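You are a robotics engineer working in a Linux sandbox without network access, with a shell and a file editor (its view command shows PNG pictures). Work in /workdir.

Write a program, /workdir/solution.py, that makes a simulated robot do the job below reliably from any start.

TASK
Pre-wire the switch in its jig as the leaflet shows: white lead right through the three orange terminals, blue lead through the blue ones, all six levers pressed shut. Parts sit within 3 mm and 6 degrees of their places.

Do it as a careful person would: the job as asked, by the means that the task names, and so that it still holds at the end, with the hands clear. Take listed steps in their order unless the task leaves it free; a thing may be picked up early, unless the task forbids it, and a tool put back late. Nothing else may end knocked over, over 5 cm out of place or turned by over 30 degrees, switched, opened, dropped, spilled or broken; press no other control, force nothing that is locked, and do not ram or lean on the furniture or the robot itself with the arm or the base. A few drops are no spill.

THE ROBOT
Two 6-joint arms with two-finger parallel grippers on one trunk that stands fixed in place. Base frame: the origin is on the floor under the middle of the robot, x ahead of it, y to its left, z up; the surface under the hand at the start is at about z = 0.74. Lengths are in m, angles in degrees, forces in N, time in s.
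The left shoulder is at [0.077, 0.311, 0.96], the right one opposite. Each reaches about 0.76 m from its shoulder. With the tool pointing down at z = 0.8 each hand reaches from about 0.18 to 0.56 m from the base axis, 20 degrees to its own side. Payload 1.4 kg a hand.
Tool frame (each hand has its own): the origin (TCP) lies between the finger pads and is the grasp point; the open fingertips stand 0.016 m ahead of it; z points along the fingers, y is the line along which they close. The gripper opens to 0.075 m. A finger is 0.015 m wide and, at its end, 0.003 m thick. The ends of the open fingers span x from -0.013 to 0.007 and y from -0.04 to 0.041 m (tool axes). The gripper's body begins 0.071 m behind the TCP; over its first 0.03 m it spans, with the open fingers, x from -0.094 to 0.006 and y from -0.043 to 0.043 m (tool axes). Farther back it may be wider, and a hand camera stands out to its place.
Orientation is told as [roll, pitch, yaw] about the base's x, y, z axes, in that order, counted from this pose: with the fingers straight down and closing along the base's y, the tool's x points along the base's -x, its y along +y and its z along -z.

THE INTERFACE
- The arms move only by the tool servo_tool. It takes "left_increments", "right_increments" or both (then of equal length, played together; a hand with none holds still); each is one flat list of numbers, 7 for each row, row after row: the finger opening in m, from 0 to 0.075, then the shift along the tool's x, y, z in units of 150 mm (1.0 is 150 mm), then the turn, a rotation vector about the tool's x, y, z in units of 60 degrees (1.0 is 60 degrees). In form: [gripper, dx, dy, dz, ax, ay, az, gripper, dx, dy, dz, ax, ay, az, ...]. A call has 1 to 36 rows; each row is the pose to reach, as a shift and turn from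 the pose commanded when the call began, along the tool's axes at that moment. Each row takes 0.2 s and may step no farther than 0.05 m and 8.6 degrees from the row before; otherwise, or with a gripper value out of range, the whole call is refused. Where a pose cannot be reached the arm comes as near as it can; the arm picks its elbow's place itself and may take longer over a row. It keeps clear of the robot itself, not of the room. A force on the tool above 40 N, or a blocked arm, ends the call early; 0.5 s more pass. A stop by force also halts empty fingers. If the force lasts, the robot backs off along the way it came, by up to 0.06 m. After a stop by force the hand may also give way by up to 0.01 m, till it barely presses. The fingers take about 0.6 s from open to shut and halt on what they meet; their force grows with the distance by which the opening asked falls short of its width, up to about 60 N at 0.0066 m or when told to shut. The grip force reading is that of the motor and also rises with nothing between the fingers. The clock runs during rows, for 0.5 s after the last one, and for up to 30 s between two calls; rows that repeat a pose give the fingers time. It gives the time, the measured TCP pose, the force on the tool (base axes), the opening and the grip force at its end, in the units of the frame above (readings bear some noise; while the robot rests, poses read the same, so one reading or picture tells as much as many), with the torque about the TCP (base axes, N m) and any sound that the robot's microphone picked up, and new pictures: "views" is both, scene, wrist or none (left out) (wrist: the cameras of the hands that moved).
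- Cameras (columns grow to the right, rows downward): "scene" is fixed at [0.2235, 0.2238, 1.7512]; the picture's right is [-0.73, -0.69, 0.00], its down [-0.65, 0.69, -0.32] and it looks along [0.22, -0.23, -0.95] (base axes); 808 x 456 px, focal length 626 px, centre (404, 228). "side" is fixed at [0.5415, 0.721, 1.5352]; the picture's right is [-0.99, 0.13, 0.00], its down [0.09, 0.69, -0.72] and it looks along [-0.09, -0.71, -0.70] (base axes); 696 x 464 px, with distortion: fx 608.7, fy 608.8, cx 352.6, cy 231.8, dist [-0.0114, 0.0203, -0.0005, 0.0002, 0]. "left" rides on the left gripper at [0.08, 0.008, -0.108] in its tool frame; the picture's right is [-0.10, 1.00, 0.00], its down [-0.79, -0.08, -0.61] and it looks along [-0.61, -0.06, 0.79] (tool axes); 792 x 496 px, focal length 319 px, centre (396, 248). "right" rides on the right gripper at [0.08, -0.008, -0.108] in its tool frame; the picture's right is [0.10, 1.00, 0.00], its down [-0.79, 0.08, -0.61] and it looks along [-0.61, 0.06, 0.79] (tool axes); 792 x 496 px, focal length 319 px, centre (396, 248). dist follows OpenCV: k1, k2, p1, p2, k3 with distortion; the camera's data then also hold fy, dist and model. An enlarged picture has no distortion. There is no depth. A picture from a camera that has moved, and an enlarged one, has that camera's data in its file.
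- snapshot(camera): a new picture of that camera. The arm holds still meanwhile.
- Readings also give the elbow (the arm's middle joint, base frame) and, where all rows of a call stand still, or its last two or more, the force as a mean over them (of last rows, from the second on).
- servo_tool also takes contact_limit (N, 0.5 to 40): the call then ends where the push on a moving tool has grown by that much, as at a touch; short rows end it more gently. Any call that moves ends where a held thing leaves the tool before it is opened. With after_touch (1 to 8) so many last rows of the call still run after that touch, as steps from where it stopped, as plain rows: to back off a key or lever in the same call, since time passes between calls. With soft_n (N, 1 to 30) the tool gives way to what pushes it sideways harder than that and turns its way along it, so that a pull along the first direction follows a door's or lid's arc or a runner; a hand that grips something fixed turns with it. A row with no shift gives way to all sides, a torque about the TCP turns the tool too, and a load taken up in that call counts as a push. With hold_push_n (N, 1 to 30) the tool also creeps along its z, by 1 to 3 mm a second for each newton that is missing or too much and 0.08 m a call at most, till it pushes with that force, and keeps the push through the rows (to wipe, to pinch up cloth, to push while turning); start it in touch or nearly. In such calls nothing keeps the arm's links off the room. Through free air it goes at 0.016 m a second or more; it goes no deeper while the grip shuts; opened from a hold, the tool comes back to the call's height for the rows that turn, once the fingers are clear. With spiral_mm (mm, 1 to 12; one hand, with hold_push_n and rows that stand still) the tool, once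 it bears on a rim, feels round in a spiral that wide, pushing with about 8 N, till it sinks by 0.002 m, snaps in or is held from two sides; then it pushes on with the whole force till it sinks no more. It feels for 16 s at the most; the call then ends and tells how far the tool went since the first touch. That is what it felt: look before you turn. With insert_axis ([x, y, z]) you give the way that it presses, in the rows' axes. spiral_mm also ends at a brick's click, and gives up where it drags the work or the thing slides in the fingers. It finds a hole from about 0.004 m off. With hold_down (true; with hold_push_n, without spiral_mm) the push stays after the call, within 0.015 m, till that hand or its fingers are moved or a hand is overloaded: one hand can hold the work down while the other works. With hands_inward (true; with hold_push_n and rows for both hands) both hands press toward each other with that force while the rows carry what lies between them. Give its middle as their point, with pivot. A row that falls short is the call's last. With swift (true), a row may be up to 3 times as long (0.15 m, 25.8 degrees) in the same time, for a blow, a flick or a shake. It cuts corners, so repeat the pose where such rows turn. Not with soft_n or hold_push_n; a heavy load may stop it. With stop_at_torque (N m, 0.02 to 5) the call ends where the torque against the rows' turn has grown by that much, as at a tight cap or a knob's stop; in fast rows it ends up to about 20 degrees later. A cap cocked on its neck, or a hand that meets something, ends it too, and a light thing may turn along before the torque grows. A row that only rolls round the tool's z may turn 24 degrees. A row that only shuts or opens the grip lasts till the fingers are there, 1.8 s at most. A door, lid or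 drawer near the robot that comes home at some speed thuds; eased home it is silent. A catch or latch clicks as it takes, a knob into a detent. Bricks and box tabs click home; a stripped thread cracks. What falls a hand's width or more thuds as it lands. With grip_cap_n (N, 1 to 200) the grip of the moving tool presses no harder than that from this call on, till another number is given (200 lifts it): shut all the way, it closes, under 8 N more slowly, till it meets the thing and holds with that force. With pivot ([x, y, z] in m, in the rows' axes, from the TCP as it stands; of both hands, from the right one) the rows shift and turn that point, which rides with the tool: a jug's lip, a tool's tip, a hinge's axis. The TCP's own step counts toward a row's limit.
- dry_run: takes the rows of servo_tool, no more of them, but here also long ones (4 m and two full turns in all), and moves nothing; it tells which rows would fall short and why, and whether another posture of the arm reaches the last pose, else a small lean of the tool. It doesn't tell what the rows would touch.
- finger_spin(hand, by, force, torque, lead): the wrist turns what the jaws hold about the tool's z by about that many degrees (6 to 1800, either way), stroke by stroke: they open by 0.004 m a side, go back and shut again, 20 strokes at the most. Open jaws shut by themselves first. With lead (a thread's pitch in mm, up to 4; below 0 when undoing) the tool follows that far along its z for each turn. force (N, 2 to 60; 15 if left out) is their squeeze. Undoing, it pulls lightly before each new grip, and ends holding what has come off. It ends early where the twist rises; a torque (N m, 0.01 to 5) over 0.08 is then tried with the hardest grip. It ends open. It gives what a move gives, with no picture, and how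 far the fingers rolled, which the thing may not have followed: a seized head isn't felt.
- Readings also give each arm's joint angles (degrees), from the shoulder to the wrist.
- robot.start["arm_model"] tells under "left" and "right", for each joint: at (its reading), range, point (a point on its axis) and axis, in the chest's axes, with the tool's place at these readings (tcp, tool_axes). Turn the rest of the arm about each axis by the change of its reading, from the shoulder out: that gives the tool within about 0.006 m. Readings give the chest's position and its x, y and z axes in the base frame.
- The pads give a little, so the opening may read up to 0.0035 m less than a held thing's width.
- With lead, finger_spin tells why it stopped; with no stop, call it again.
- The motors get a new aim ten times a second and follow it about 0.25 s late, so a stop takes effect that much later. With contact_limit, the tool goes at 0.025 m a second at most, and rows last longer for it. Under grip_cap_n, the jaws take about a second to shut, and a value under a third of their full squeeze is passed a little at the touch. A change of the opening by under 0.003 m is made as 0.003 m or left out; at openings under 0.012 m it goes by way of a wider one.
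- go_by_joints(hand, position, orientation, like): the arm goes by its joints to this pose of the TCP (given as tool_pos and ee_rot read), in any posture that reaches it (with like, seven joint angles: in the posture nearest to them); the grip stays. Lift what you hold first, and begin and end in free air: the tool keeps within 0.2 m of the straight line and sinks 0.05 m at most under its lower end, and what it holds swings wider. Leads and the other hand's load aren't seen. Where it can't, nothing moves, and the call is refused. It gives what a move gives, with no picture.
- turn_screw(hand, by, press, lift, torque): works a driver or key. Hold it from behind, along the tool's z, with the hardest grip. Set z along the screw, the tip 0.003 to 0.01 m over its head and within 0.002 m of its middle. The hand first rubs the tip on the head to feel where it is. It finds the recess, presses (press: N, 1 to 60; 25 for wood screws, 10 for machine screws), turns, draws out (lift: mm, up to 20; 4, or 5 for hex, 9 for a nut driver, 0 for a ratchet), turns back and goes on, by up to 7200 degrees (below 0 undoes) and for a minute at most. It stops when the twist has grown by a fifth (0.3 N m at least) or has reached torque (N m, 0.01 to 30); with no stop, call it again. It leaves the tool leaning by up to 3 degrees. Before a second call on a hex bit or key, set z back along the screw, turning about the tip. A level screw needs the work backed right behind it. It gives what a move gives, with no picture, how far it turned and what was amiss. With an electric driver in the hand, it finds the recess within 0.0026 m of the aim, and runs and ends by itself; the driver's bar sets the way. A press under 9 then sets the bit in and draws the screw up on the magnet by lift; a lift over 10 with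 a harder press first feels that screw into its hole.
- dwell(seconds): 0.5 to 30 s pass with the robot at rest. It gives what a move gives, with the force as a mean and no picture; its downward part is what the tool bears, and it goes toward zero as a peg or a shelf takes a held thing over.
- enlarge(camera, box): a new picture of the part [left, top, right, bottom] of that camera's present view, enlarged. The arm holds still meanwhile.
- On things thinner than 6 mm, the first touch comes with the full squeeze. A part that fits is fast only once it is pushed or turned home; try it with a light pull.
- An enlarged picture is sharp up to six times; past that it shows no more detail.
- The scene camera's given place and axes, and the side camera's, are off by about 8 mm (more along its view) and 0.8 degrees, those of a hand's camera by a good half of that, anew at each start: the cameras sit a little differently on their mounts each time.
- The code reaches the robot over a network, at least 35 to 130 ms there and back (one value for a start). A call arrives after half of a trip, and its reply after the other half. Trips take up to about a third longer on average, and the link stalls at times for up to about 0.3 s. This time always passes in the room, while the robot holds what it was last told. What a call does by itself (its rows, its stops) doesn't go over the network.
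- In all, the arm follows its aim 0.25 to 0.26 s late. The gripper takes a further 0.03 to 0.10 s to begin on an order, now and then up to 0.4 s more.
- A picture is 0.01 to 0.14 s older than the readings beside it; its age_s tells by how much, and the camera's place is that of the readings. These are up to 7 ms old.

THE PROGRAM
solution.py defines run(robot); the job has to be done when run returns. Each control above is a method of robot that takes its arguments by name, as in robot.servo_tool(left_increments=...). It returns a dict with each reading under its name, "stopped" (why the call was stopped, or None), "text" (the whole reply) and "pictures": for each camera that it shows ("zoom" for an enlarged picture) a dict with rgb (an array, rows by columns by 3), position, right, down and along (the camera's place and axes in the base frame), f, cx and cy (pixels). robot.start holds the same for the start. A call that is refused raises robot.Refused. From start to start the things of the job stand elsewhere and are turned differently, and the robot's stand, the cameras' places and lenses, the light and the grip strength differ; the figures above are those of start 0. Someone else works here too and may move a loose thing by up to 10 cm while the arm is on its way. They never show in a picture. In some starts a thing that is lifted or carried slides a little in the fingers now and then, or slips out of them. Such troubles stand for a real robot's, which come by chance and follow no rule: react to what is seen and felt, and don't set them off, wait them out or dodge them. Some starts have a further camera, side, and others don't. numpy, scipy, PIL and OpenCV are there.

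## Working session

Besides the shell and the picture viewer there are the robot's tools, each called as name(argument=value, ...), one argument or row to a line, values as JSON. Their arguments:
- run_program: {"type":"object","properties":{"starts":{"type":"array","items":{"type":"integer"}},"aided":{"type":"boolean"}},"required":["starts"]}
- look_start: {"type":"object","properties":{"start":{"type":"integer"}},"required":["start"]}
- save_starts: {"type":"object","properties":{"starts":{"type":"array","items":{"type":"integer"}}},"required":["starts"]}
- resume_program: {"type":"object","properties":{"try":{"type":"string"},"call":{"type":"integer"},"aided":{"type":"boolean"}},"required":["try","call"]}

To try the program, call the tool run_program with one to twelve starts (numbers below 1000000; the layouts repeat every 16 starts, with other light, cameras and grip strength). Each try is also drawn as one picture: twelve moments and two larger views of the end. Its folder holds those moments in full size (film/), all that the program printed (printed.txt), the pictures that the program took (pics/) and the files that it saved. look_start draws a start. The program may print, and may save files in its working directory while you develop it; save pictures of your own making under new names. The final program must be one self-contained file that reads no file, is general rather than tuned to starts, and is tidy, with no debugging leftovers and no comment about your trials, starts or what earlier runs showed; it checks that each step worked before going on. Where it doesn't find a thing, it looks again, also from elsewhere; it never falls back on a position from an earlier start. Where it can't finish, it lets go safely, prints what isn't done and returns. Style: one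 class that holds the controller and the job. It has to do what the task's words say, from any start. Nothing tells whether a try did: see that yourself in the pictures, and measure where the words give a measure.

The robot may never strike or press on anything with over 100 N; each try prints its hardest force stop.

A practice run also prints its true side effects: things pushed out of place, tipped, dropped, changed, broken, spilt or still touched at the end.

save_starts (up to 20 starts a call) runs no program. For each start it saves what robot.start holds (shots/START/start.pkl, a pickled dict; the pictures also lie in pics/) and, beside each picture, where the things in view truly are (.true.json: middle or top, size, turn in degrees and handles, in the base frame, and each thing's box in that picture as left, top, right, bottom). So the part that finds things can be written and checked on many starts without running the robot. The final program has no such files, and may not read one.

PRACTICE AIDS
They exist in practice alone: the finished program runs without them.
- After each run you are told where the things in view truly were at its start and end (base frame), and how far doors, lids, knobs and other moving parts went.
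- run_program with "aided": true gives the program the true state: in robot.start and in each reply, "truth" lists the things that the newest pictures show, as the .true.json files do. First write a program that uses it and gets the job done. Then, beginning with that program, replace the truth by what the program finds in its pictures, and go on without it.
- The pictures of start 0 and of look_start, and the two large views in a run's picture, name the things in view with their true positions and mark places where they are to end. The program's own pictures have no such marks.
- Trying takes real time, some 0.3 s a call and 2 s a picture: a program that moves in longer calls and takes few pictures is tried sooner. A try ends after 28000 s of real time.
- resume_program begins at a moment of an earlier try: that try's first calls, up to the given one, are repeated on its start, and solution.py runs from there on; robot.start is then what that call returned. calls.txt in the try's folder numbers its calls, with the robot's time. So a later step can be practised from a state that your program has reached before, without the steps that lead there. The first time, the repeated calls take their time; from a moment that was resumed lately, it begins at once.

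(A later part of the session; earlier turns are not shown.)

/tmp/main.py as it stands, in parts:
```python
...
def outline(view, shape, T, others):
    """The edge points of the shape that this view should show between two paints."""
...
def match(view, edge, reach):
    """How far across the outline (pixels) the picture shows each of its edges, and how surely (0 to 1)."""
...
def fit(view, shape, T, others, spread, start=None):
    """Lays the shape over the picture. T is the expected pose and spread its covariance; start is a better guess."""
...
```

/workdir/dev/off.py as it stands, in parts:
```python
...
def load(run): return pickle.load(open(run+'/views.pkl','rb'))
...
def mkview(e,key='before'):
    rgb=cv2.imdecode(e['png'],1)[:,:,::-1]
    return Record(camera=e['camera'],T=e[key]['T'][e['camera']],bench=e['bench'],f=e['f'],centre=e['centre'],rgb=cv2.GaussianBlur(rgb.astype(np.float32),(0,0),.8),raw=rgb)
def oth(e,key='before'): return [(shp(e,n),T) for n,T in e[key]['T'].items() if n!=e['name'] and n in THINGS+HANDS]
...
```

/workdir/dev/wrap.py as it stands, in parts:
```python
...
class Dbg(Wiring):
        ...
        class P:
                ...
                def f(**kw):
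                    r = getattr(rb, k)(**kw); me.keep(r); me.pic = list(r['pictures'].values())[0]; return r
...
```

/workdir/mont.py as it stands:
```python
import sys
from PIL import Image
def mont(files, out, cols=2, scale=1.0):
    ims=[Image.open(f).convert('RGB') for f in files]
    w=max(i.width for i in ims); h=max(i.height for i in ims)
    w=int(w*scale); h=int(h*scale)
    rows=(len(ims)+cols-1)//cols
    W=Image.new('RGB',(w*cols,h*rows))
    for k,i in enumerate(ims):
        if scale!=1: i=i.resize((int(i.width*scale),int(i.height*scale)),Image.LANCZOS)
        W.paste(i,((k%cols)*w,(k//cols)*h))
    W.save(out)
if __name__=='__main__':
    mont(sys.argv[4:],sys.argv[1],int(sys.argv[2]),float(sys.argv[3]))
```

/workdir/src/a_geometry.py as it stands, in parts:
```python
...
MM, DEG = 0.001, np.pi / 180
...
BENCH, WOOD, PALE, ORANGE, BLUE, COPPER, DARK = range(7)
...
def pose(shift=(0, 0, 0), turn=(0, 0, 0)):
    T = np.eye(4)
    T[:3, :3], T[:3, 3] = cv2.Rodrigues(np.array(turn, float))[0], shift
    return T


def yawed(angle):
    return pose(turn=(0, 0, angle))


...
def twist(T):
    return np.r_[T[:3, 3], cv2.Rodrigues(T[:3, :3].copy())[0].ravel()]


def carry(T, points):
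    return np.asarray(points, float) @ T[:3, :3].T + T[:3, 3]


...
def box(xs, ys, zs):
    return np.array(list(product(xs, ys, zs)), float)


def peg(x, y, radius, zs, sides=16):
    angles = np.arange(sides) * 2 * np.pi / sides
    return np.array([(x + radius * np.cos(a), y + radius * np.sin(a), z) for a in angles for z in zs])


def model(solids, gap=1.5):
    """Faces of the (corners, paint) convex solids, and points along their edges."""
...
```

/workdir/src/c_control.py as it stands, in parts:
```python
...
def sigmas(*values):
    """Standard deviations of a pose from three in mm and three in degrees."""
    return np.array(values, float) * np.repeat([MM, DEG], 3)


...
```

```bash
cd /workdir && sed -n '/seat\|in jig/,$p' runs/020_start0/dbg.txt | grep -v "left camera jig\|left camera switch" | cut -c1-200; ls runs/020_start0/v*.jpg | wc -l; python3 mont.py /tmp/m.png 2 1 runs/020_start0/v02[1-2].jpg runs/020_start0/v03[1-4].jpg
```

```text
  64.8 in jig [-0.62 -0.26 19.76  0.01 -0.04 -0.01]
  70.4   follow left 20 to [241.98 449.99 946.  ] err [-0.45 -0.98  3.66] dq [ 0.14 -1.23  0.3  -0.04  0.04  0.22] F [-0.4, -1.3, -0.3] w 75.0 
  77.1   follow right 18 to [ 461.98 -170.37  866.99] err [-1.54 -1.84 -0.89] dq [-0.21  0.11  0.04  0.32 -0.11  0.41] F [0.5, 0.7, -0.4] w 24.1 
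  77.1 v15 right camera white OK share 0.95 n 189 inn [-0.59 -9.02 -4.53 -0.63  0.11  0.88] sig [5.6  4.49 8.75 0.64 0.86 2.07] chi 2.1
  79.7   follow right 5 to [ 458.24 -170.4   816.89] err [-1.07 -3.51 -0.35] dq [-0.4  -0.06  0.22  0.29 -0.05 -0.32] F [-0.3, 0.4, 0.2] w 24.1 
  79.7 v16 right camera white OK share 0.76 n 156 inn [-0.83 -1.36 -1.43  0.18  0.07 -0.03] sig [4.67 1.09 6.74 0.57 0.76 0.24] chi 1.3
  82.6   follow right 7 to [ 457.26 -170.44  776.87] err [ 0.75 -0.6  -0.91] dq [-0.11  0.28 -0.26  0.07  0.04 -0.02] F [0.9, 0.1, 0.7] w 24.1 
  86.0   follow right 4 to [ 457.12 -171.14  815.93] err [-0.88 -0.87 -3.93] dq [-0.08  0.42  0.28 -0.38 -0.04  0.01] F [1.1, 0.4, -0.3] w 2.2 
  86.0 v17 right camera white OK share 0.74 n 111 inn [-1.61 -0.07 -0.74 -0.   -0.43  0.  ] sig [4.74 0.57 5.06 0.22 2.01 0.74] chi 0.5
  90.2   follow right 13 to [490.61 -11.41 842.5 ] err [ 1.05  4.5  10.01] dq [ 0.12 -1.11 -0.27 -0.03 -0.65 -0.33] F [-1.7, -2.3, -0.2] w 2.2 
  90.2 v18 right camera jig OK share 0.88 n 388 inn [-1.17  4.52  2.4   0.68  0.22 -0.12] sig [3.06 3.15 3.32 0.54 0.48 0.5 ] chi 1.7
  90.2 v18 right camera switch OK share 0.80 n 137 inn [ 0.41  0.69 -0.69  0.14  0.09  0.03] sig [1.13 0.73 1.89 0.38 0.32 0.3 ] chi 1.2
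  90.2 v18 right camera white OK share 0.57 n 69 inn [-0.95 -0.08 -1.04 -0.   -0.08  0.07] sig [4.55 0.27 4.79 0.22 0.95 0.19] chi 0.5
  93.9   follow right 11 to [490.61 -95.61 796.56] err [-2.75 -0.26  0.43] dq [ 0.1  -0.41  0.61 -0.07 -0.11  0.62] F [0.1, 1.1, -0.2] w 2.2 
  98.4   follow left 16 to [295.77  83.07 911.64] err [ 0.49 -2.97  6.7 ] dq [ 0.27 -0.65 -0.74  0.64  0.04  0.21] F [0.0, -0.4, 0.5] w 75.0 
  98.4 v19 right camera jig OK share 0.69 n 87 inn [-1.38 -4.94 -0.82  0.18 -0.05 -0.22] sig [2.08 1.89 2.17 0.34 0.31 0.27] chi 4.2
  98.4 v20 left camera white OK share 0.93 n 196 inn [ 0.37  1.23 -0.88  0.02 -0.17  0.07] sig [ 8.06 11.84  8.77  0.33  0.82  0.28] chi 0.5
  98.4 TIP [-30.41   3.01   5.88]
  98.4 TELL white [491.74 -65.38 787.1 ] yaw -91.0 truth ([0.49, -0.065, 0.786], -91.0, 10) in switch: est [115.8   13.47  28.35] true [116.  15.  28.]
 100.5   follow right 1 to [486.03 -97.62 790.93] err [-2.02 -2.07 -2.42] dq [-0.04 -0.13  0.85 -0.52  0.13  0.22] F [-0.1, 0.4, 0.7] w 2.2 
 102.9   follow right 6 to [487.41 -72.52 791.6 ] err [ 0.08 -1.31  1.84] dq [-0.15 -0.37  0.22  0.09 -0.06 -0.01] F [0.1, 0.2, 0.3] w 2.2 
 102.9 v21 right camera jig OK share 0.75 n 132 inn [-3.01 -2.35 -0.65 -0.01  0.03  0.31] sig [1.75 1.12 1.58 0.3  0.29 0.25] chi 2.9
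 102.9 v22 left camera white OK share 0.94 n 199 inn [ 0.9   1.7  -1.3   0.01 -0.06  0.03] sig [ 7.02 11.72  8.86  0.3   0.29  0.24] chi 0.4
 102.9 TIP [-8.14  2.45  1.67]
 102.9 TELL white [491.32 -42.8  782.88] yaw -90.8 truth ([0.489, -0.042, 0.782], -90.0, 11) in switch: est [93.54 12.95 24.21] true [93. 14. 24.]
 105.3   follow right 3 to [486.02 -97.65 791.1 ] err [-0.98  0.03 -1.56] dq [ 0.12  0.1   0.25 -0.3   0.22  0.55] F [0.5, 0.0, 0.4] w 2.2 
 107.7   follow right 6 to [487.34 -72.54 791.76] err [-0.93  0.59  0.2 ] dq [ 0.09  0.07 -0.2   0.34 -0.09  0.1 ] F [1.4, -0.3, -0.7] w 2.2 
 107.7 v23 right camera jig OK share 0.80 n 152 inn [-0.77 -0.   -0.19  0.06  0.02  0.02] sig [1.75 1.18 1.63 0.29 0.29 0.25] chi 0.5
 107.7 v24 left camera white OK share 0.89 n 187 inn [ 2.92  5.05 -4.04  0.01 -0.   -0.  ] sig [ 6.99 11.57  8.85  0.28  0.25  0.24] chi 0.6
 107.7 TIP [-4.59 -0.94 -0.17]
 107.7 TELL white [488.35 -39.16 781.05] yaw -90.4 truth ([0.486, -0.038, 0.78], -90.0, 10) in switch: est [89.99 10.03 22.39] true [89. 11. 22.]
 110.3   follow right 4 to [487.34 -55.58 791.84] err [-0.26 -1.27  0.54] dq [-0.03  0.04 -0.17  0.44  0.21 -0.05] F [0.2, 1.2, 0.2] w 2.2 
 110.3 v25 right camera jig OK share 0.85 n 208 inn [-0.04 -0.73 -0.48 -0.01 -0.06  0.06] sig [1.44 0.78 1.31 0.24 0.27 0.22] chi 1.0
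 110.3 v26 left camera white OK share 0.81 n 143 inn [ 1.99  4.24 -3.76  0.01 -0.07 -0.02] sig [ 6.41 11.59  8.9   0.26  1.02  1.02] chi 0.8
 110.3 TIP [11.11  0.4  -0.13]
 110.3 TELL white [489.67 -23.48 781.45] yaw -90.4 truth ([0.487, -0.023, 0.781], -90.0, 11) in switch: est [74.29 11.28 22.72] true [74. 11. 23.]
 112.9   follow right 4 to [487.49 -37.96 792.14] err [-0.35 -0.63  0.47] dq [-0.07  0.33 -0.78  0.95 -0.11 -0.03] F [1.3, 0.7, 2.5] w 2.2 
 112.9 v27 right camera jig OK share 0.89 n 254 inn [-1.1  -0.88  0.38  0.1   0.07  0.05] sig [1.35 0.78 1.32 0.22 0.26 0.21] chi 1.9
 112.9 v28 left camera white OK share 0.81 n 115 inn [ 1.42  3.5  -2.63  0.    0.01 -0.21] sig [ 5.74 11.64  8.88  0.26  1.18  1.28] chi 0.4
 112.9 TIP [28.6   0.77 -0.4 ]
 112.9 TELL white [489.84  -5.77 781.07] yaw -90.5 truth ([0.487, -0.006, 0.78], -90.0, 11) in switch: est [56.8  11.46 22.31] true [57. 11. 22.]
 115.5   follow right 4 to [487.54 -23.   792.27] err [-0.86 -0.48  0.49] dq [ 0.01 -0.07  0.    0.26 -0.01  0.14] F [-1.1, -0.6, -0.6] w 2.2 
 115.5 v29 right camera jig OK share 0.91 n 304 inn [ 0.19 -1.3  -0.36 -0.   -0.03 -0.04] sig [1.25 0.72 1.29 0.21 0.24 0.19] chi 2.1
 115.5 v30 left camera white OK share 0.85 n 94 inn [ 2.03  5.26 -4.29  0.    0.02 -0.27] sig [ 5.12 11.57  8.91  0.25  1.29  1.47] chi 0.6
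 115.5 TIP [44.46  0.77  0.88]
 115.5 TELL white [489.97  10.31 782.02] yaw -90.5 truth ([0.487, 0.01, 0.781], -90.0, 11) in switch: est [40.94 11.39 23.32] true [41. 11. 23.]
 117.9   follow right 3 to [487.95 -12.9  792.43] err [-0.26 -0.68  1.21] dq [-0.04 -0.3   0.29 -0.01 -0.    0.04] F [0.9, 0.2, 1.0] w 2.2 
 117.9 v31 right camera jig OK share 0.90 n 325 inn [ 0.17  0.43  0.68  0.12  0.1  -0.04] sig [1.17 0.67 1.27 0.2  0.22 0.18] chi 0.9
 117.9 v32 left camera white OK share 0.84 n 68 inn [ 1.94  4.32 -3.72  0.   -0.05 -0.06] sig [ 4.74 11.53  8.92  0.25  1.39  1.61] chi 0.6
 117.9 TIP [54.36 -0.28  0.7 ]
 117.9 TELL white [488.97  20.08 781.76] yaw -90.3 truth ([0.486, 0.02, 0.781], -89.0, 11) in switch: est [31.04 10.48 23.21] true [31. 11. 23.]
 120.3   follow right 3 to [488.03  -2.84 792.46] err [-0.26 -9.63  2.5 ] dq [-0.42 -0.61  0.85  0.87  1.17  0.15] F [-0.7, -2.0, 0.1] w 2.2 
 120.3 v33 right camera jig OK share 0.90 n 324 inn [-0.48  1.22  0.41  0.15  0.12  0.01] sig [1.16 0.69 1.3  0.2  0.21 0.18] chi 1.9
 120.3 v34 left camera white OK share 0.77 n 63 inn [ 1.2   2.63 -1.53  0.   -0.05 -0.03] sig [ 4.52 11.54  9.05  0.25  1.48  1.73] chi 0.7
 120.3 TIP [54.55  0.15 -0.47]
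 120.3 TELL white [488.99  20.53 782.22] yaw -90.7 truth ([0.486, 0.02, 0.782], -90.0, 11) in switch: est [30.83 10.58 23.74] true [31. 11. 24.]
 122.2   follow right 1 to [487.03 -12.48 794.42] err [ 0.51 -0.96  0.5 ] dq [-0.07 -0.09  0.1  -0.01  0.14 -0.  ] F [-0.3, 0.6, -0.8] w 2.2 
 125.7   follow right 4 to [480.34 -12.44 834.26] err [ 0.29 -0.66 -1.28] dq [-0.11  0.16 -0.03 -0.   -0.1  -0.09] F [1.6, 0.2, 0.6] w 14.3 
 125.7 v35 right camera jig OK share 0.96 n 341 inn [ 1.74  1.11  0.59  0.04 -0.11 -0.08] sig [1.36 0.97 1.6  0.21 0.22 0.2 ] chi 1.8
 125.7 v36 left camera white OK share 0.96 n 114 inn [ 4.94 10.43 -9.66  0.    1.77 -1.61] sig [ 4.57 11.56  9.03  0.24  1.58  1.85] chi 3.3
 125.7 TIP [53.74  1.18  0.52]
 125.7 TELL white [488.36  20.2  781.25] yaw -92.0 truth ([0.486, 0.02, 0.78], -90.0, 11) in switch: est [31.63 10.33 22.74] true [31. 11. 22.]
 125.7 left offset [ 0.95 -0.1   1.67 -5.16  1.47 -1.18] lag [[ 0.   -0.46 -0.12 -0.13  0.   -0.04]
 [ 0.53  1.51  0.99  0.58  0.67  0.64]]
 125.7 right offset [ 0.33  0.91 -1.93  6.37 -0.16 -0.2 ] lag [[ 0.04 -0.22 -0.14 -0.12  0.06  0.12]
 [ 0.57  1.62  0.92  0.85  0.73  0.5 ]]
36
```

View /tmp/m.png

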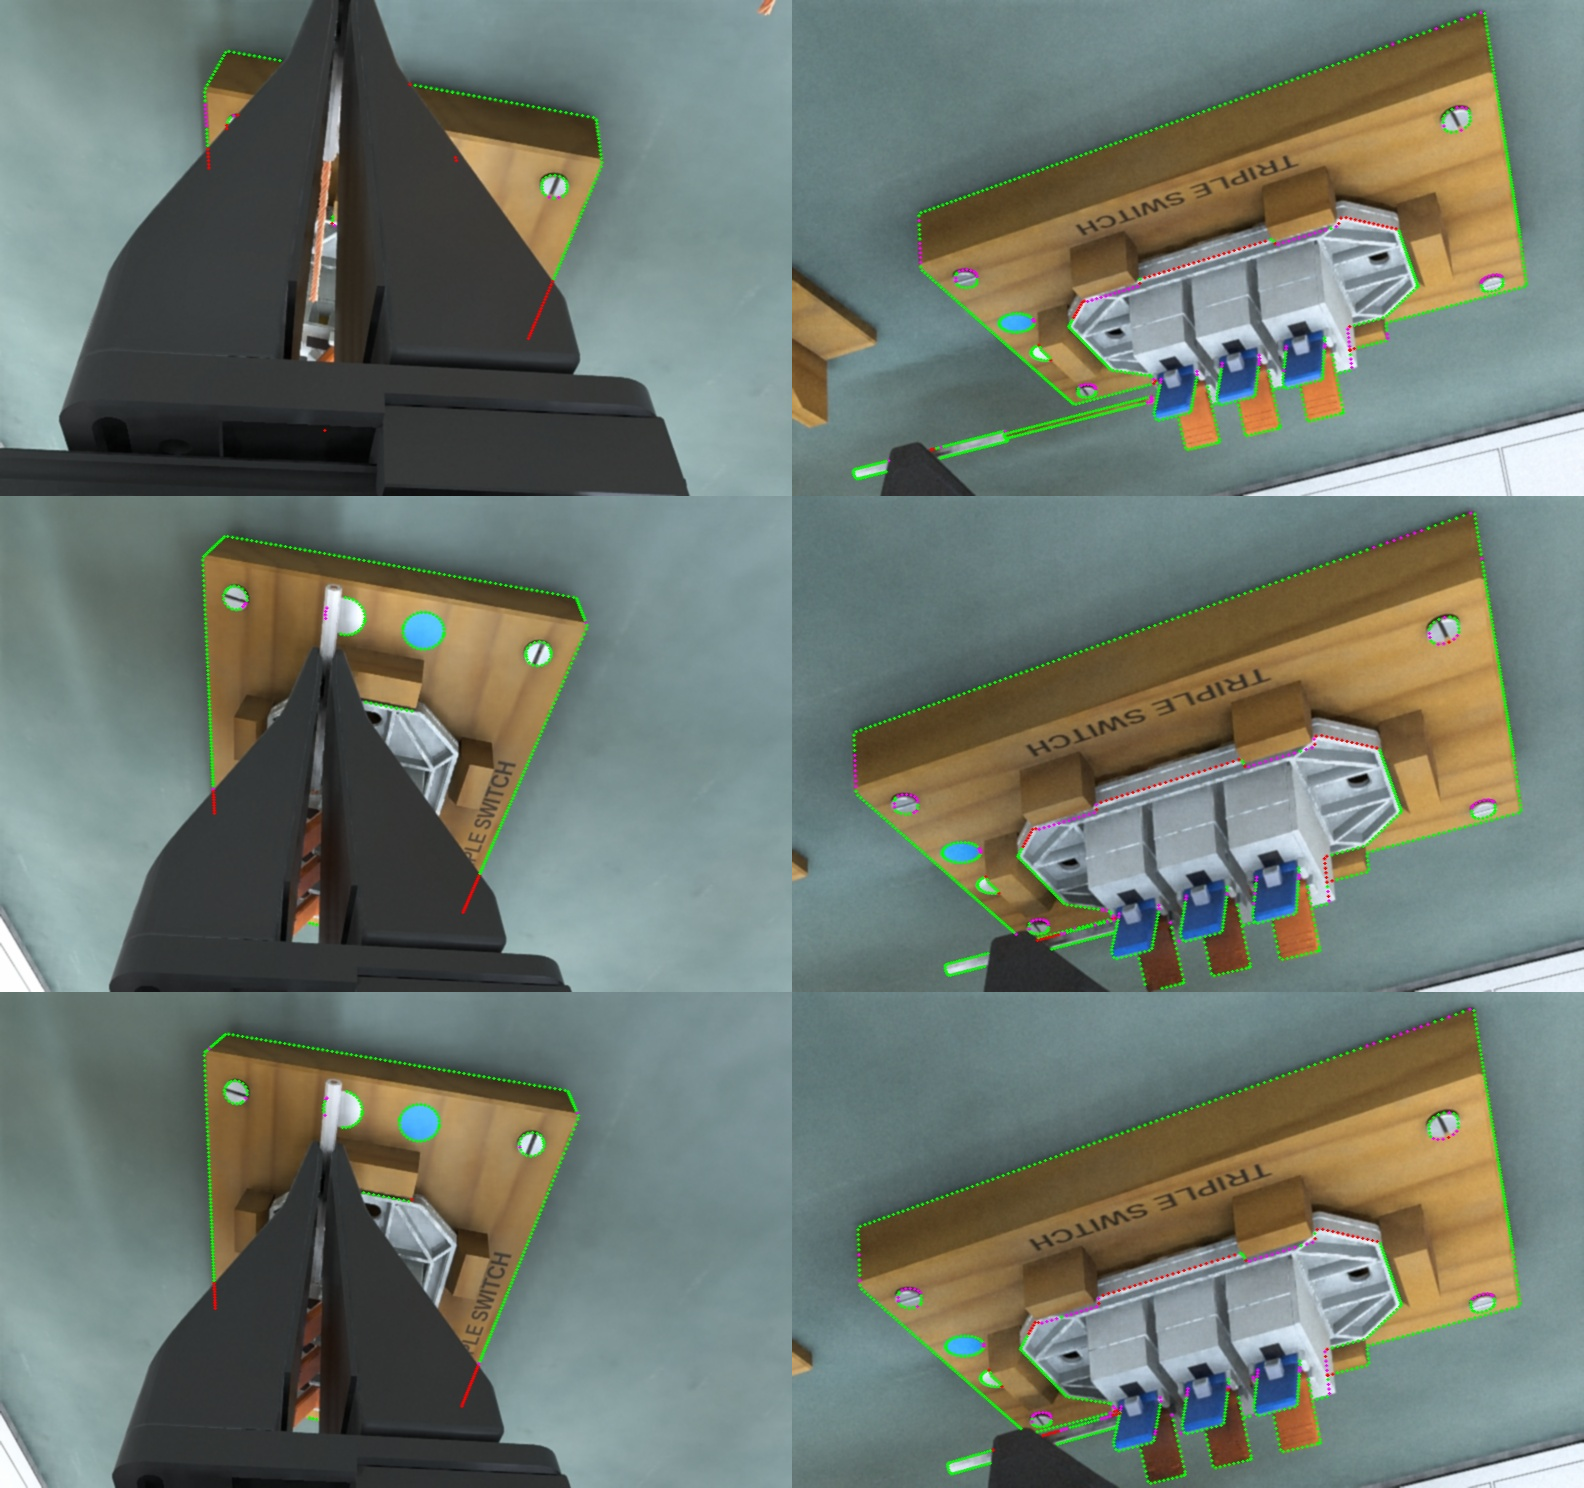

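```bash
cd /workdir && grep "left camera jig\|left camera switch" runs/020_start0/dbg.txt | tail -24 | cut -c1-150; python3 - <<'E'
exec(open('dev/off.py').read())
L=load('runs/020_start0')
for e in L:
    if e['n']>=15 and e['name']!='switch':
        t=e['before']['truth']; s=t['lever-terminal switch']; S=pose(s['centre'])@yawed(s['yaw']*DEG)@pose((0,0,-.014)); T=e['after']['T']
        if e['n']<23: print(e['n'],e['camera'],e['name'],(inv(T['switch'])@T['white'])[:3,3]*1000,carry(inv(S),t['white bridge lead']['centre'])*1000, twist(inv(T['jig'])@T['switch'])*U, T['jig'][:3,3]*1000)
print(t['lever-terminal switch'],t['first orange terminal lever'])
ims=[]
for e in L:
    if e['n'] in (14,32) and e['name']=='switch': ims.append(cv2.imdecode(e['png'],1))
cv2.imwrite('/tmp/m.png',cv2.resize(np.vstack([ims[0][:,100:700],ims[1][100:,100:700]]),None,fx=1.7,fy=1.7,interpolation=cv2.INTER_CUBIC))
E
```

```text
  55.7 v12 left camera jig OK share 1.00 n 383 inn [ 3.53 -2.85 -0.69 -0.2  -0.29 -0.28] sig [3.01 3.09 2.77 0.52 0.47 0.52] chi 1.5
  55.7 v12 left camera switch OK share 0.64 n 252 inn [-0.01 -0.12 -0.02  0.11 -0.04  0.01] sig [1.03 1.36 1.38 2.02 2.01 2.01] chi 0.1
  58.5 v13 left camera jig OK share 0.95 n 417 inn [-0.2  -0.62  0.23  0.05  0.02 -0.02] sig [0.73 1.11 1.45 0.25 0.25 0.21] chi 0.7
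  58.5 v13 left camera switch OK share 0.64 n 246 inn [ 0.04 -0.03 -0.03 -0.08  0.03  0.04] sig [1.03 1.36 1.36 2.03 2.01 2.02] chi 0.1
  64.8 v14 left camera jig OK share 0.93 n 480 inn [-0.99  0.77  0.26 -0.04 -0.03  0.1 ] sig [1.29 1.56 1.82 0.26 0.24 0.23] chi 1.2
  64.8 v14 left camera switch OK share 0.71 n 315 inn [ 0.38  0.35 -0.03  0.28 -0.11 -0.15] sig [1.18 1.54 1.74 1.06 1.03 1.05] chi 0.5
  98.4 v20 left camera jig OK share 0.87 n 437 inn [-1.94  1.93 -0.8  -0.15  0.05  0.33] sig [4.42 3.73 4.9  0.47 0.58 0.5 ] chi 1.1
  98.4 v20 left camera switch OK share 0.78 n 269 inn [ 0.03 -0.64  0.23  0.18  0.01  0.08] sig [0.64 2.12 1.37 0.27 0.26 0.26] chi 1.1
 102.9 v22 left camera jig OK share 0.85 n 427 inn [-0.19  0.8  -0.84 -0.13  0.08  0.01] sig [1.16 2.2  1.7  0.2  0.2  0.2 ] chi 0.9
 102.9 v22 left camera switch OK share 0.78 n 270 inn [-0.11 -0.95  0.43  0.14  0.02  0.03] sig [0.6  2.04 1.28 0.22 0.19 0.22] chi 1.1
 107.7 v24 left camera jig OK share 0.86 n 431 inn [ 0.32  0.91 -0.48 -0.06  0.01 -0.02] sig [1.15 2.15 1.68 0.18 0.19 0.19] chi 0.7
 107.7 v24 left camera switch OK share 0.79 n 271 inn [-0.19 -1.03  0.51  0.1  -0.    0.01] sig [0.59 2.01 1.25 0.2  0.17 0.2 ] chi 0.9
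 110.3 v26 left camera jig OK share 0.83 n 419 inn [ 0.36  0.94 -0.54 -0.09  0.02 -0.05] sig [0.57 1.99 1.34 0.15 0.15 0.15] chi 1.1
 110.3 v26 left camera switch OK share 0.80 n 274 inn [-0.08 -0.78  0.5   0.21 -0.05  0.02] sig [1.15 2.   1.26 0.35 0.34 0.35] chi 0.7
 112.9 v28 left camera jig OK share 0.82 n 410 inn [ 0.34  0.95 -0.5  -0.1   0.02 -0.04] sig [0.56 1.97 1.32 0.14 0.14 0.14] chi 1.2
 112.9 v28 left camera switch OK share 0.79 n 273 inn [-0.17 -0.81  0.56  0.13 -0.04 -0.01] sig [1.15 2.   1.26 0.38 0.35 0.39] chi 0.6
 115.5 v30 left camera jig OK share 0.84 n 425 inn [ 0.37  0.98 -0.56 -0.06  0.02 -0.02] sig [0.9  2.03 1.48 0.15 0.16 0.16] chi 0.8
 115.5 v30 left camera switch OK share 0.79 n 271 inn [-0.3  -0.78  0.41  0.03 -0.01 -0.03] sig [1.17 2.   1.28 0.38 0.36 0.39] chi 0.4
 117.9 v32 left camera jig OK share 0.82 n 408 inn [ 0.36  0.98 -0.63 -0.05 -0.01 -0.02] sig [0.56 1.95 1.31 0.14 0.14 0.14] chi 0.8
 117.9 v32 left camera switch OK share 0.78 n 262 inn [ 0.05 -1.05  0.35  0.01 -0.04  0.13] sig [1.15 2.   1.27 0.38 0.35 0.39] chi 1.0
 120.3 v34 left camera jig OK share 0.84 n 421 inn [ 0.3   0.87 -0.59 -0.06  0.01 -0.01] sig [0.9  2.02 1.47 0.15 0.16 0.16] chi 0.7
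 120.3 v34 left camera switch OK share 0.77 n 266 inn [-0.42 -1.39  0.59  0.01 -0.04 -0.14] sig [1.17 2.   1.28 0.38 0.36 0.39] chi 0.9
 125.7 v36 left camera jig OK share 0.82 n 416 inn [ 0.39  0.86 -0.45 -0.05  0.02 -0.03] sig [0.9  2.02 1.47 0.15 0.16 0.16] chi 0.7
 125.7 v36 left camera switch OK share 0.77 n 268 inn [-0.3  -0.97  0.56  0.02  0.03 -0.03] sig [0.61 1.98 1.25 0.23 0.2  0.26] chi 0.6
15 right camera white [191.28 -24.6    5.1 ] [191. -23.   7.] [-0.62 -0.26 19.76  0.01 -0.03 -0.01] [481.86  51.53 739.87]
16 right camera white [191.15 -24.71   5.08] [191. -23.   7.] [-0.62 -0.25 19.75  0.01 -0.03 -0.01] [481.25  51.2  739.89]
17 right camera white [191.49 -25.8   41.45] [191. -24.  42.] [-0.62 -0.25 19.75  0.01 -0.03 -0.01] [481.25  51.2  739.89]
18 right camera jig [26.92  8.57 80.78] [25.  9. 81.] [-0.62 -0.25 19.75  0.01 -0.03 -0.01] [480.81  51.84 739.92]
18 right camera white [26.53  8.04 81.6 ] [25.  9. 81.] [-0.52  0.43 18.74  0.07  0.02  0.02] [480.74  51.69 739.94]
19 right camera jig [116.15  13.41  28.41] [116.  15.  28.] [-0.53  0.53 18.63 -0.01  0.02  0.07] [478.78  49.96 740.1 ]
20 left camera jig [116.16  13.43  28.4 ] [116.  15.  28.] [-0.53  0.52 18.63  0.02  0.02  0.07] [478.5   50.22 740.1 ]
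20 left camera white [115.8   13.47  28.35] [116.  15.  28.] [-0.46  0.5  18.59  0.12  0.01  0.11] [478.55  50.04 740.1 ]
21 right camera jig [93.62 12.94 24.21] [93. 14. 24.] [-0.45  0.51 18.58  0.11  0.02  0.11] [478.4   50.27 740.07]
22 left camera jig [93.66 12.95 24.24] [93. 14. 24.] [-0.45  0.51 18.57  0.13  0.01  0.11] [478.37  50.48 740.08]
22 left camera white [93.54 12.95 24.21] [93. 14. 24.] [-0.42  0.5  18.53  0.21  0.    0.13] [478.35  50.38 740.08]
{'name': 'lever-terminal switch', 'centre': [0.475, 0.051, 0.772], 'size': [0.1, 0.058, 0.028], 'yaw': -90.0, 'tilt': 0, 'foot_top_z': [0.758, 0.785]} {'name': 'first orange terminal lever', 'centre': [0.484, 0.031, 0.794], 'moves': 'turns', 'axis': [0.0, -1.0, 0.0], 'pivot': [0.48, 0.031, 0.787], 'now': 60.0, 'shut_open': [0.0, 60.0]}
```

View /tmp/m.png

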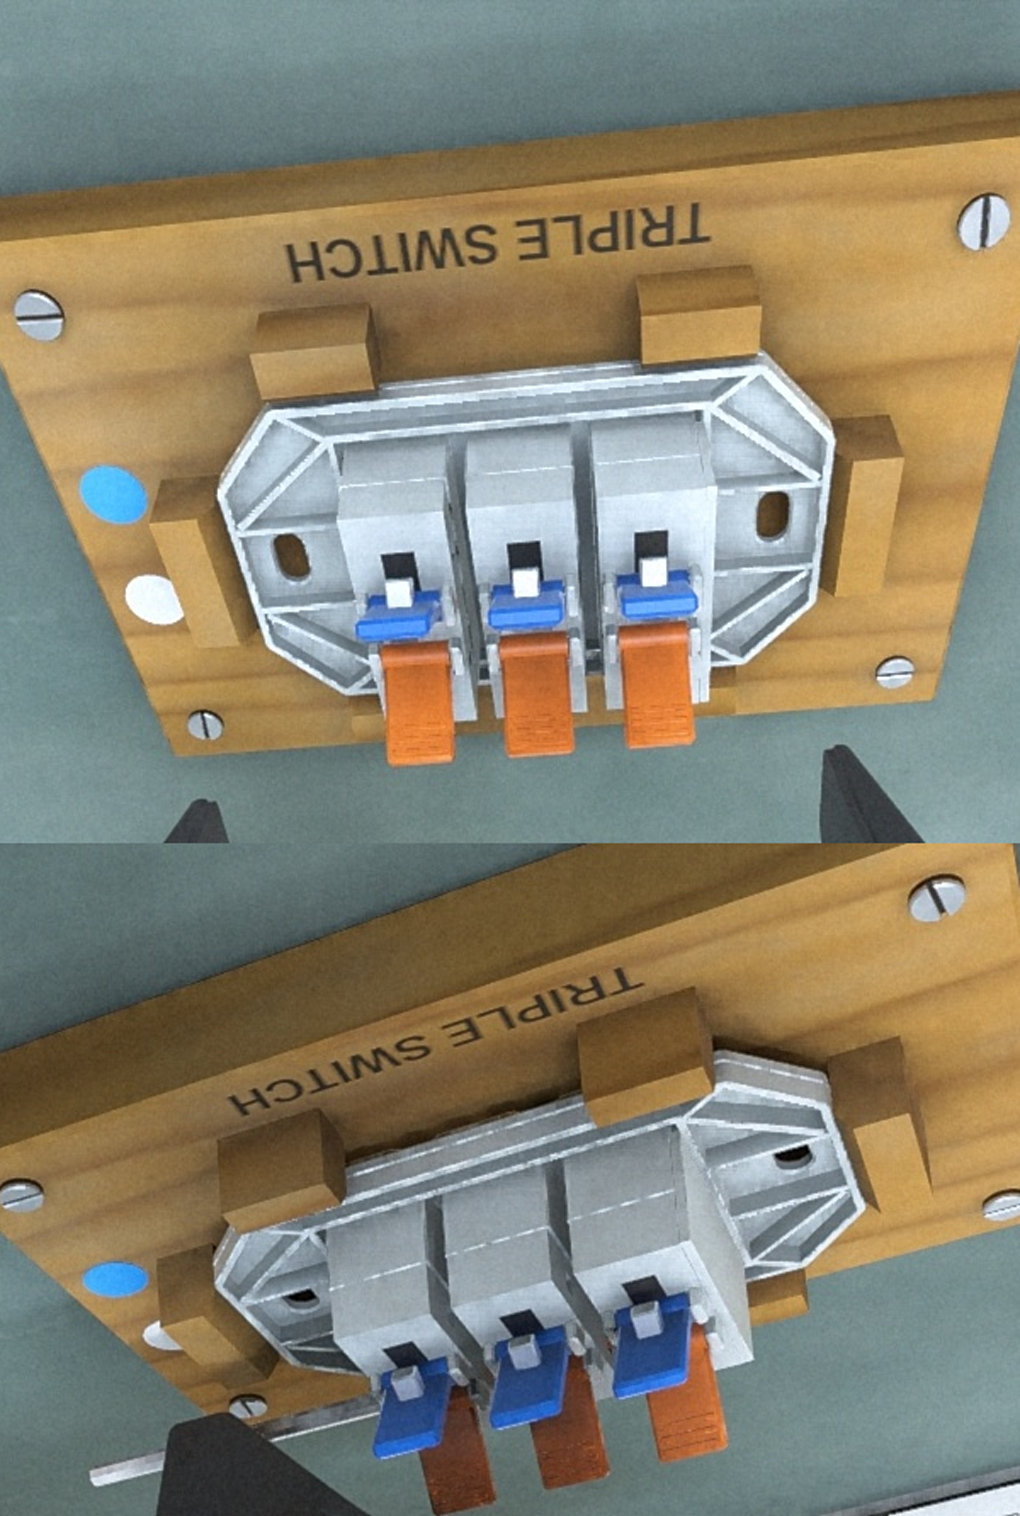

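```bash
cd /workdir && cat > dev/dims4.py <<'E'
exec(open('/workdir/dev/off.py').read())
from scipy.spatial import cKDTree
def sw(p):
    plate=np.vstack([box((-50,50),(-p.b,p.b),(p.z0,p.z1)),box((-p.a,p.a),(-p.W,p.W),(p.z0,p.z1))])
    blocks=[(box((x-p.bx,x+p.bx),(-p.by,p.by),(p.z1,27.5)),PALE) for x in (-p.pitch,0,p.pitch)]
    lev=[(carry(pose((x,p.py,p.pz),(60*DEG,0,0)),box((-p.lw,p.lw),(-2,p.ll),(p.l0,p.l1)))*[1,s,1],ORANGE if s>0 else BLUE) for s in(1,-1) for x in (-p.pitch,0,p.pitch)]
    return model([(plate,PALE)]+blocks+lev)
def jig(p):
    solids = [(box((-80, 80), (-p.W, p.W), (p.z0, 18)), WOOD)]
    solids += [(peg(p.dx, p.dy * side, p.dr, (18, 18.2)), paint) for side, paint in ((1, PALE), (-1, BLUE))]
    solids += [(box((p.e0 * end, p.e1 * end), (-p.ew, p.ew), (18, p.h)), WOOD) for end in (1, -1)]
    for end, side in product((1, -1), (1, -1)):
        solids += [(peg(p.sx * end, p.sy * side, p.sr, (18, p.sh)), PALE),(box((p.x0 * end, p.x1 * end), (p.y0 * side, p.y1 * side), (18, p.h)), WOOD)]
    return model(solids)
def rack(p):
    solids = [(box((-p.L, p.L2), (-p.W, p.W), (0, p.t)), WOOD)] + [(peg(x, 0, p.sr, (p.t, p.sh)), PALE) for x in (-12, 12)]
    walls = [((-22, 22), (-p.v, p.v)), ((22, p.w), (p.v2, p.w)), ((-p.w, -22), (-p.w, -p.v2))]
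    for xs, (foot, top) in product(((p.a0, p.a1), (p.b0, p.b1)), walls):
        solids.append((np.vstack([box(xs, foot, (p.t, p.n)), box(xs, top, [p.h])]), WOOD))
    return model(solids)
def lead(paint): return lambda p: model([(peg(0, 0, p.r, (p.e, 58), 12)[:, [2, 0, 1]], paint),(peg(0, 0, p.c, (-58, p.e), 8)[:, [2, 0, 1]], COPPER)], 1)
M=dict(switch=(sw,dict(b=16,a=38,W=29,z0=5,z1=9,bx=8,by=20.9,pitch=19.5,py=5,pz=29.1,lw=5.3,ll=17.1,l0=-1.2,l1=1.4)),
 jig=(jig,dict(W=51.8,z0=0,dx=70.3,dy=11,dr=5.65,e0=52,e1=61.4,ew=13,h=30.6,sx=70.3,sy=42.3,sr=3.15,sh=20.1,x0=20,x1=37.3,y0=31,y1=39.1)),
 rack=(rack,dict(L=62,L2=62,W=42,t=6,sr=3.15,sh=8,v=16,v2=28,w=42,a0=-40,a1=-32,b0=46,b1=54,n=23,h=29)),
 white=(lead(PALE),dict(r=1.8,e=-4,c=.8)))
name=sys.argv[1]; make,P=M[name]; keys=list(P); x=np.array(list(P.values()),float); x0=x.copy()
E=[e for r in sys.argv[2:] for e in load(r) if e['name']==name and e['ok'] and e['camera']!='scene camera']
E=E[::max(1,len(E)//36)]; V=[mkview(e) for e in E]; T=[e['fit'] for e in E]; print(name,len(E))
for it in range(5):
    mk=lambda x:make(Record(**dict(zip(keys,x)))); S=mk(x); tree=cKDTree(S.points); D=[]
    for k in range(len(x)):
        for h in(1e-3,-1e-3):
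            Q=mk(x+h*np.eye(len(x))[k]).points
            if Q.shape==S.points.shape: D.append((Q-S.points)/h); break
        else: D.append(0*S.points)
    D=np.stack(D,2); A=np.eye(len(x))/1.5**2; b=(x0-x)/1.5**2; sh=[]
    for i,(e,v) in enumerate(zip(E,V)):
        o=oth(e); f=fit(v,S,T[i],o,np.diag(sigmas(2,2,2,.1 if name=='white' else .5,.5,.5)**2)); T[i]=f.T; sh.append(f.share)
        g=outline(v,S,f.T,o); off,sure=match(v,g,4); idx=tree.query(g.points)[1]
        Mx=inv(v.T)@f.T; local=carry(Mx,g.points); pull=np.c_[g.across,-(g.across*local[:,:2]).sum(1)/local[:,2]]*v.f/local[:,2:]@Mx[:3,:3]
        J=np.c_[pull,np.cross(g.points,pull)]; K=np.einsum('nj,njk->nk',pull,D[idx]); w=sure/(1+(off/2)**2)**2/4
        N=inv(J.T@(J*w[:,None])+np.diag(sigmas(10,10,10,1,1,1)**-2.)); C=K.T@(J*w[:,None])
        A+=K.T@(K*w[:,None])-C@N@C.T; b+=K.T@(w*off)-C@N@(J.T@(w*off))
    x+=solve(A,b); print(it,'share %.3f'%np.mean(sh))
print({k:(round(float(a),2),round(float(s),2)) for k,a,s in zip(keys,x,np.sqrt(np.diag(inv(A))))})
los=[(norm(t[:3,3]-v.T[:3,3])/norm(e['fit'][:3,3]-v.T[:3,3])-1)*100 for t,v,e in zip(T,V,E)]; print('distance change %',np.mean(los),np.std(los))
E
(python3 dev/dims4.py switch runs/019_start0 runs/019_start3 runs/020_start0; python3 dev/dims4.py white runs/020_start0 runs/018_start0) > /tmp/a0.txt & (python3 dev/dims4.py jig runs/019_start0 runs/019_start3 runs/020_start0; python3 dev/dims4.py rack runs/019_start0 runs/019_start3) > /tmp/a3.txt; wait; cat /tmp/a0.txt /tmp/a3.txt; python3 dev/paints.py runs/019_start0 runs/019_start3 runs/020_start0 runs/018_start0 2>&1 | tail -12
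```

```text
switch 59
0 share 0.784
1 share 0.830
2 share 0.834
3 share 0.836
4 share 0.835
{'b': (16.01, 0.04), 'a': (37.98, 0.03), 'W': (29.04, 0.01), 'z0': (4.19, 0.07), 'z1': (9.26, 0.06), 'bx': (8.07, 0.03), 'by': (20.97, 0.04), 'pitch': (19.52, 0.01), 'py': (4.83, 0.75), 'pz': (28.87, 0.44), 'lw': (5.29, 0.01), 'll': (17.78, 0.03), 'l0': (-1.1, 0.87), 'l1': (1.33, 0.87)}
distance change % 0.24483732155435642 0.21529203500661648
white 23
0 share 0.833
1 share 0.871
2 share 0.872
3 share 0.871
4 share 0.873
{'r': (1.59, 0.01), 'e': (-4.0, 1.5), 'c': (0.94, 0.02)}
distance change % -0.06296858430015942 0.21742600533089046
jig 70
0 share 0.914
1 share 0.917
2 share 0.920
3 share 0.922
4 share 0.922
{'W': (51.81, 0.02), 'z0': (-0.24, 0.04), 'dx': (70.42, 0.02), 'dy': (11.09, 0.02), 'dr': (5.64, 0.01), 'e0': (51.99, 0.15), 'e1': (61.41, 0.08), 'ew': (13.08, 0.13), 'h': (30.71, 0.08), 'sx': (70.38, 0.02), 'sy': (42.38, 0.03), 'sr': (3.12, 0.02), 'sh': (20.05, 0.04), 'x0': (20.06, 0.08), 'x1': (37.21, 0.06), 'y0': (32.87, 0.15), 'y1': (39.14, 0.12)}
distance change % 0.0590428033767024 0.07598401258719711
rack 53
0 share 0.877
1 share 0.908
2 share 0.914
3 share 0.914
4 share 0.914
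{'L': (61.61, 0.11), 'L2': (61.6, 0.11), 'W': (41.4, 0.08), 't': (6.16, 0.08), 'sr': (2.79, 0.02), 'sh': (8.28, 0.08), 'v': (15.88, 0.12), 'v2': (28.25, 0.14), 'w': (41.86, 0.08), 'a0': (-40.06, 0.08), 'a1': (-31.92, 0.07), 'b0': (45.88, 0.09), 'b1': (53.73, 0.1), 'n': (23.19, 0.13), 'h': (28.74, 0.08)}
distance change % -0.663158421989049 0.16617980672273555
0 37241 [[-0.02, 0.01, 0.09], [-0.05, -0.0, 0.03], [-0.58, -0.12, 0.12]]
1 20550 [[0.31, 0.4, 0.48], [-0.61, -0.49, -0.23], [-0.89, -0.09, 0.17]]
2 28856 [[0.07, 0.12, 0.17], [-0.01, 0.04, 0.09], [-0.49, 0.26, 0.52]]
3 10800 [[0.52, 0.73, 0.81], [-0.85, -0.58, -0.2], [-0.82, -0.26, 0.04]]
4 18500 [[-0.87, -0.55, 0.01], [0.15, 0.44, 0.65], [-0.64, -0.04, 0.31]]
5 2484 [[0.18, 0.48, 0.7], [-0.36, -0.21, -0.05], [-0.49, -0.03, 0.48]]
6 1200 [[0.07, 0.11, 0.16], [-0.02, 0.05, 0.1], [-1.02, -0.76, -0.57]]
```

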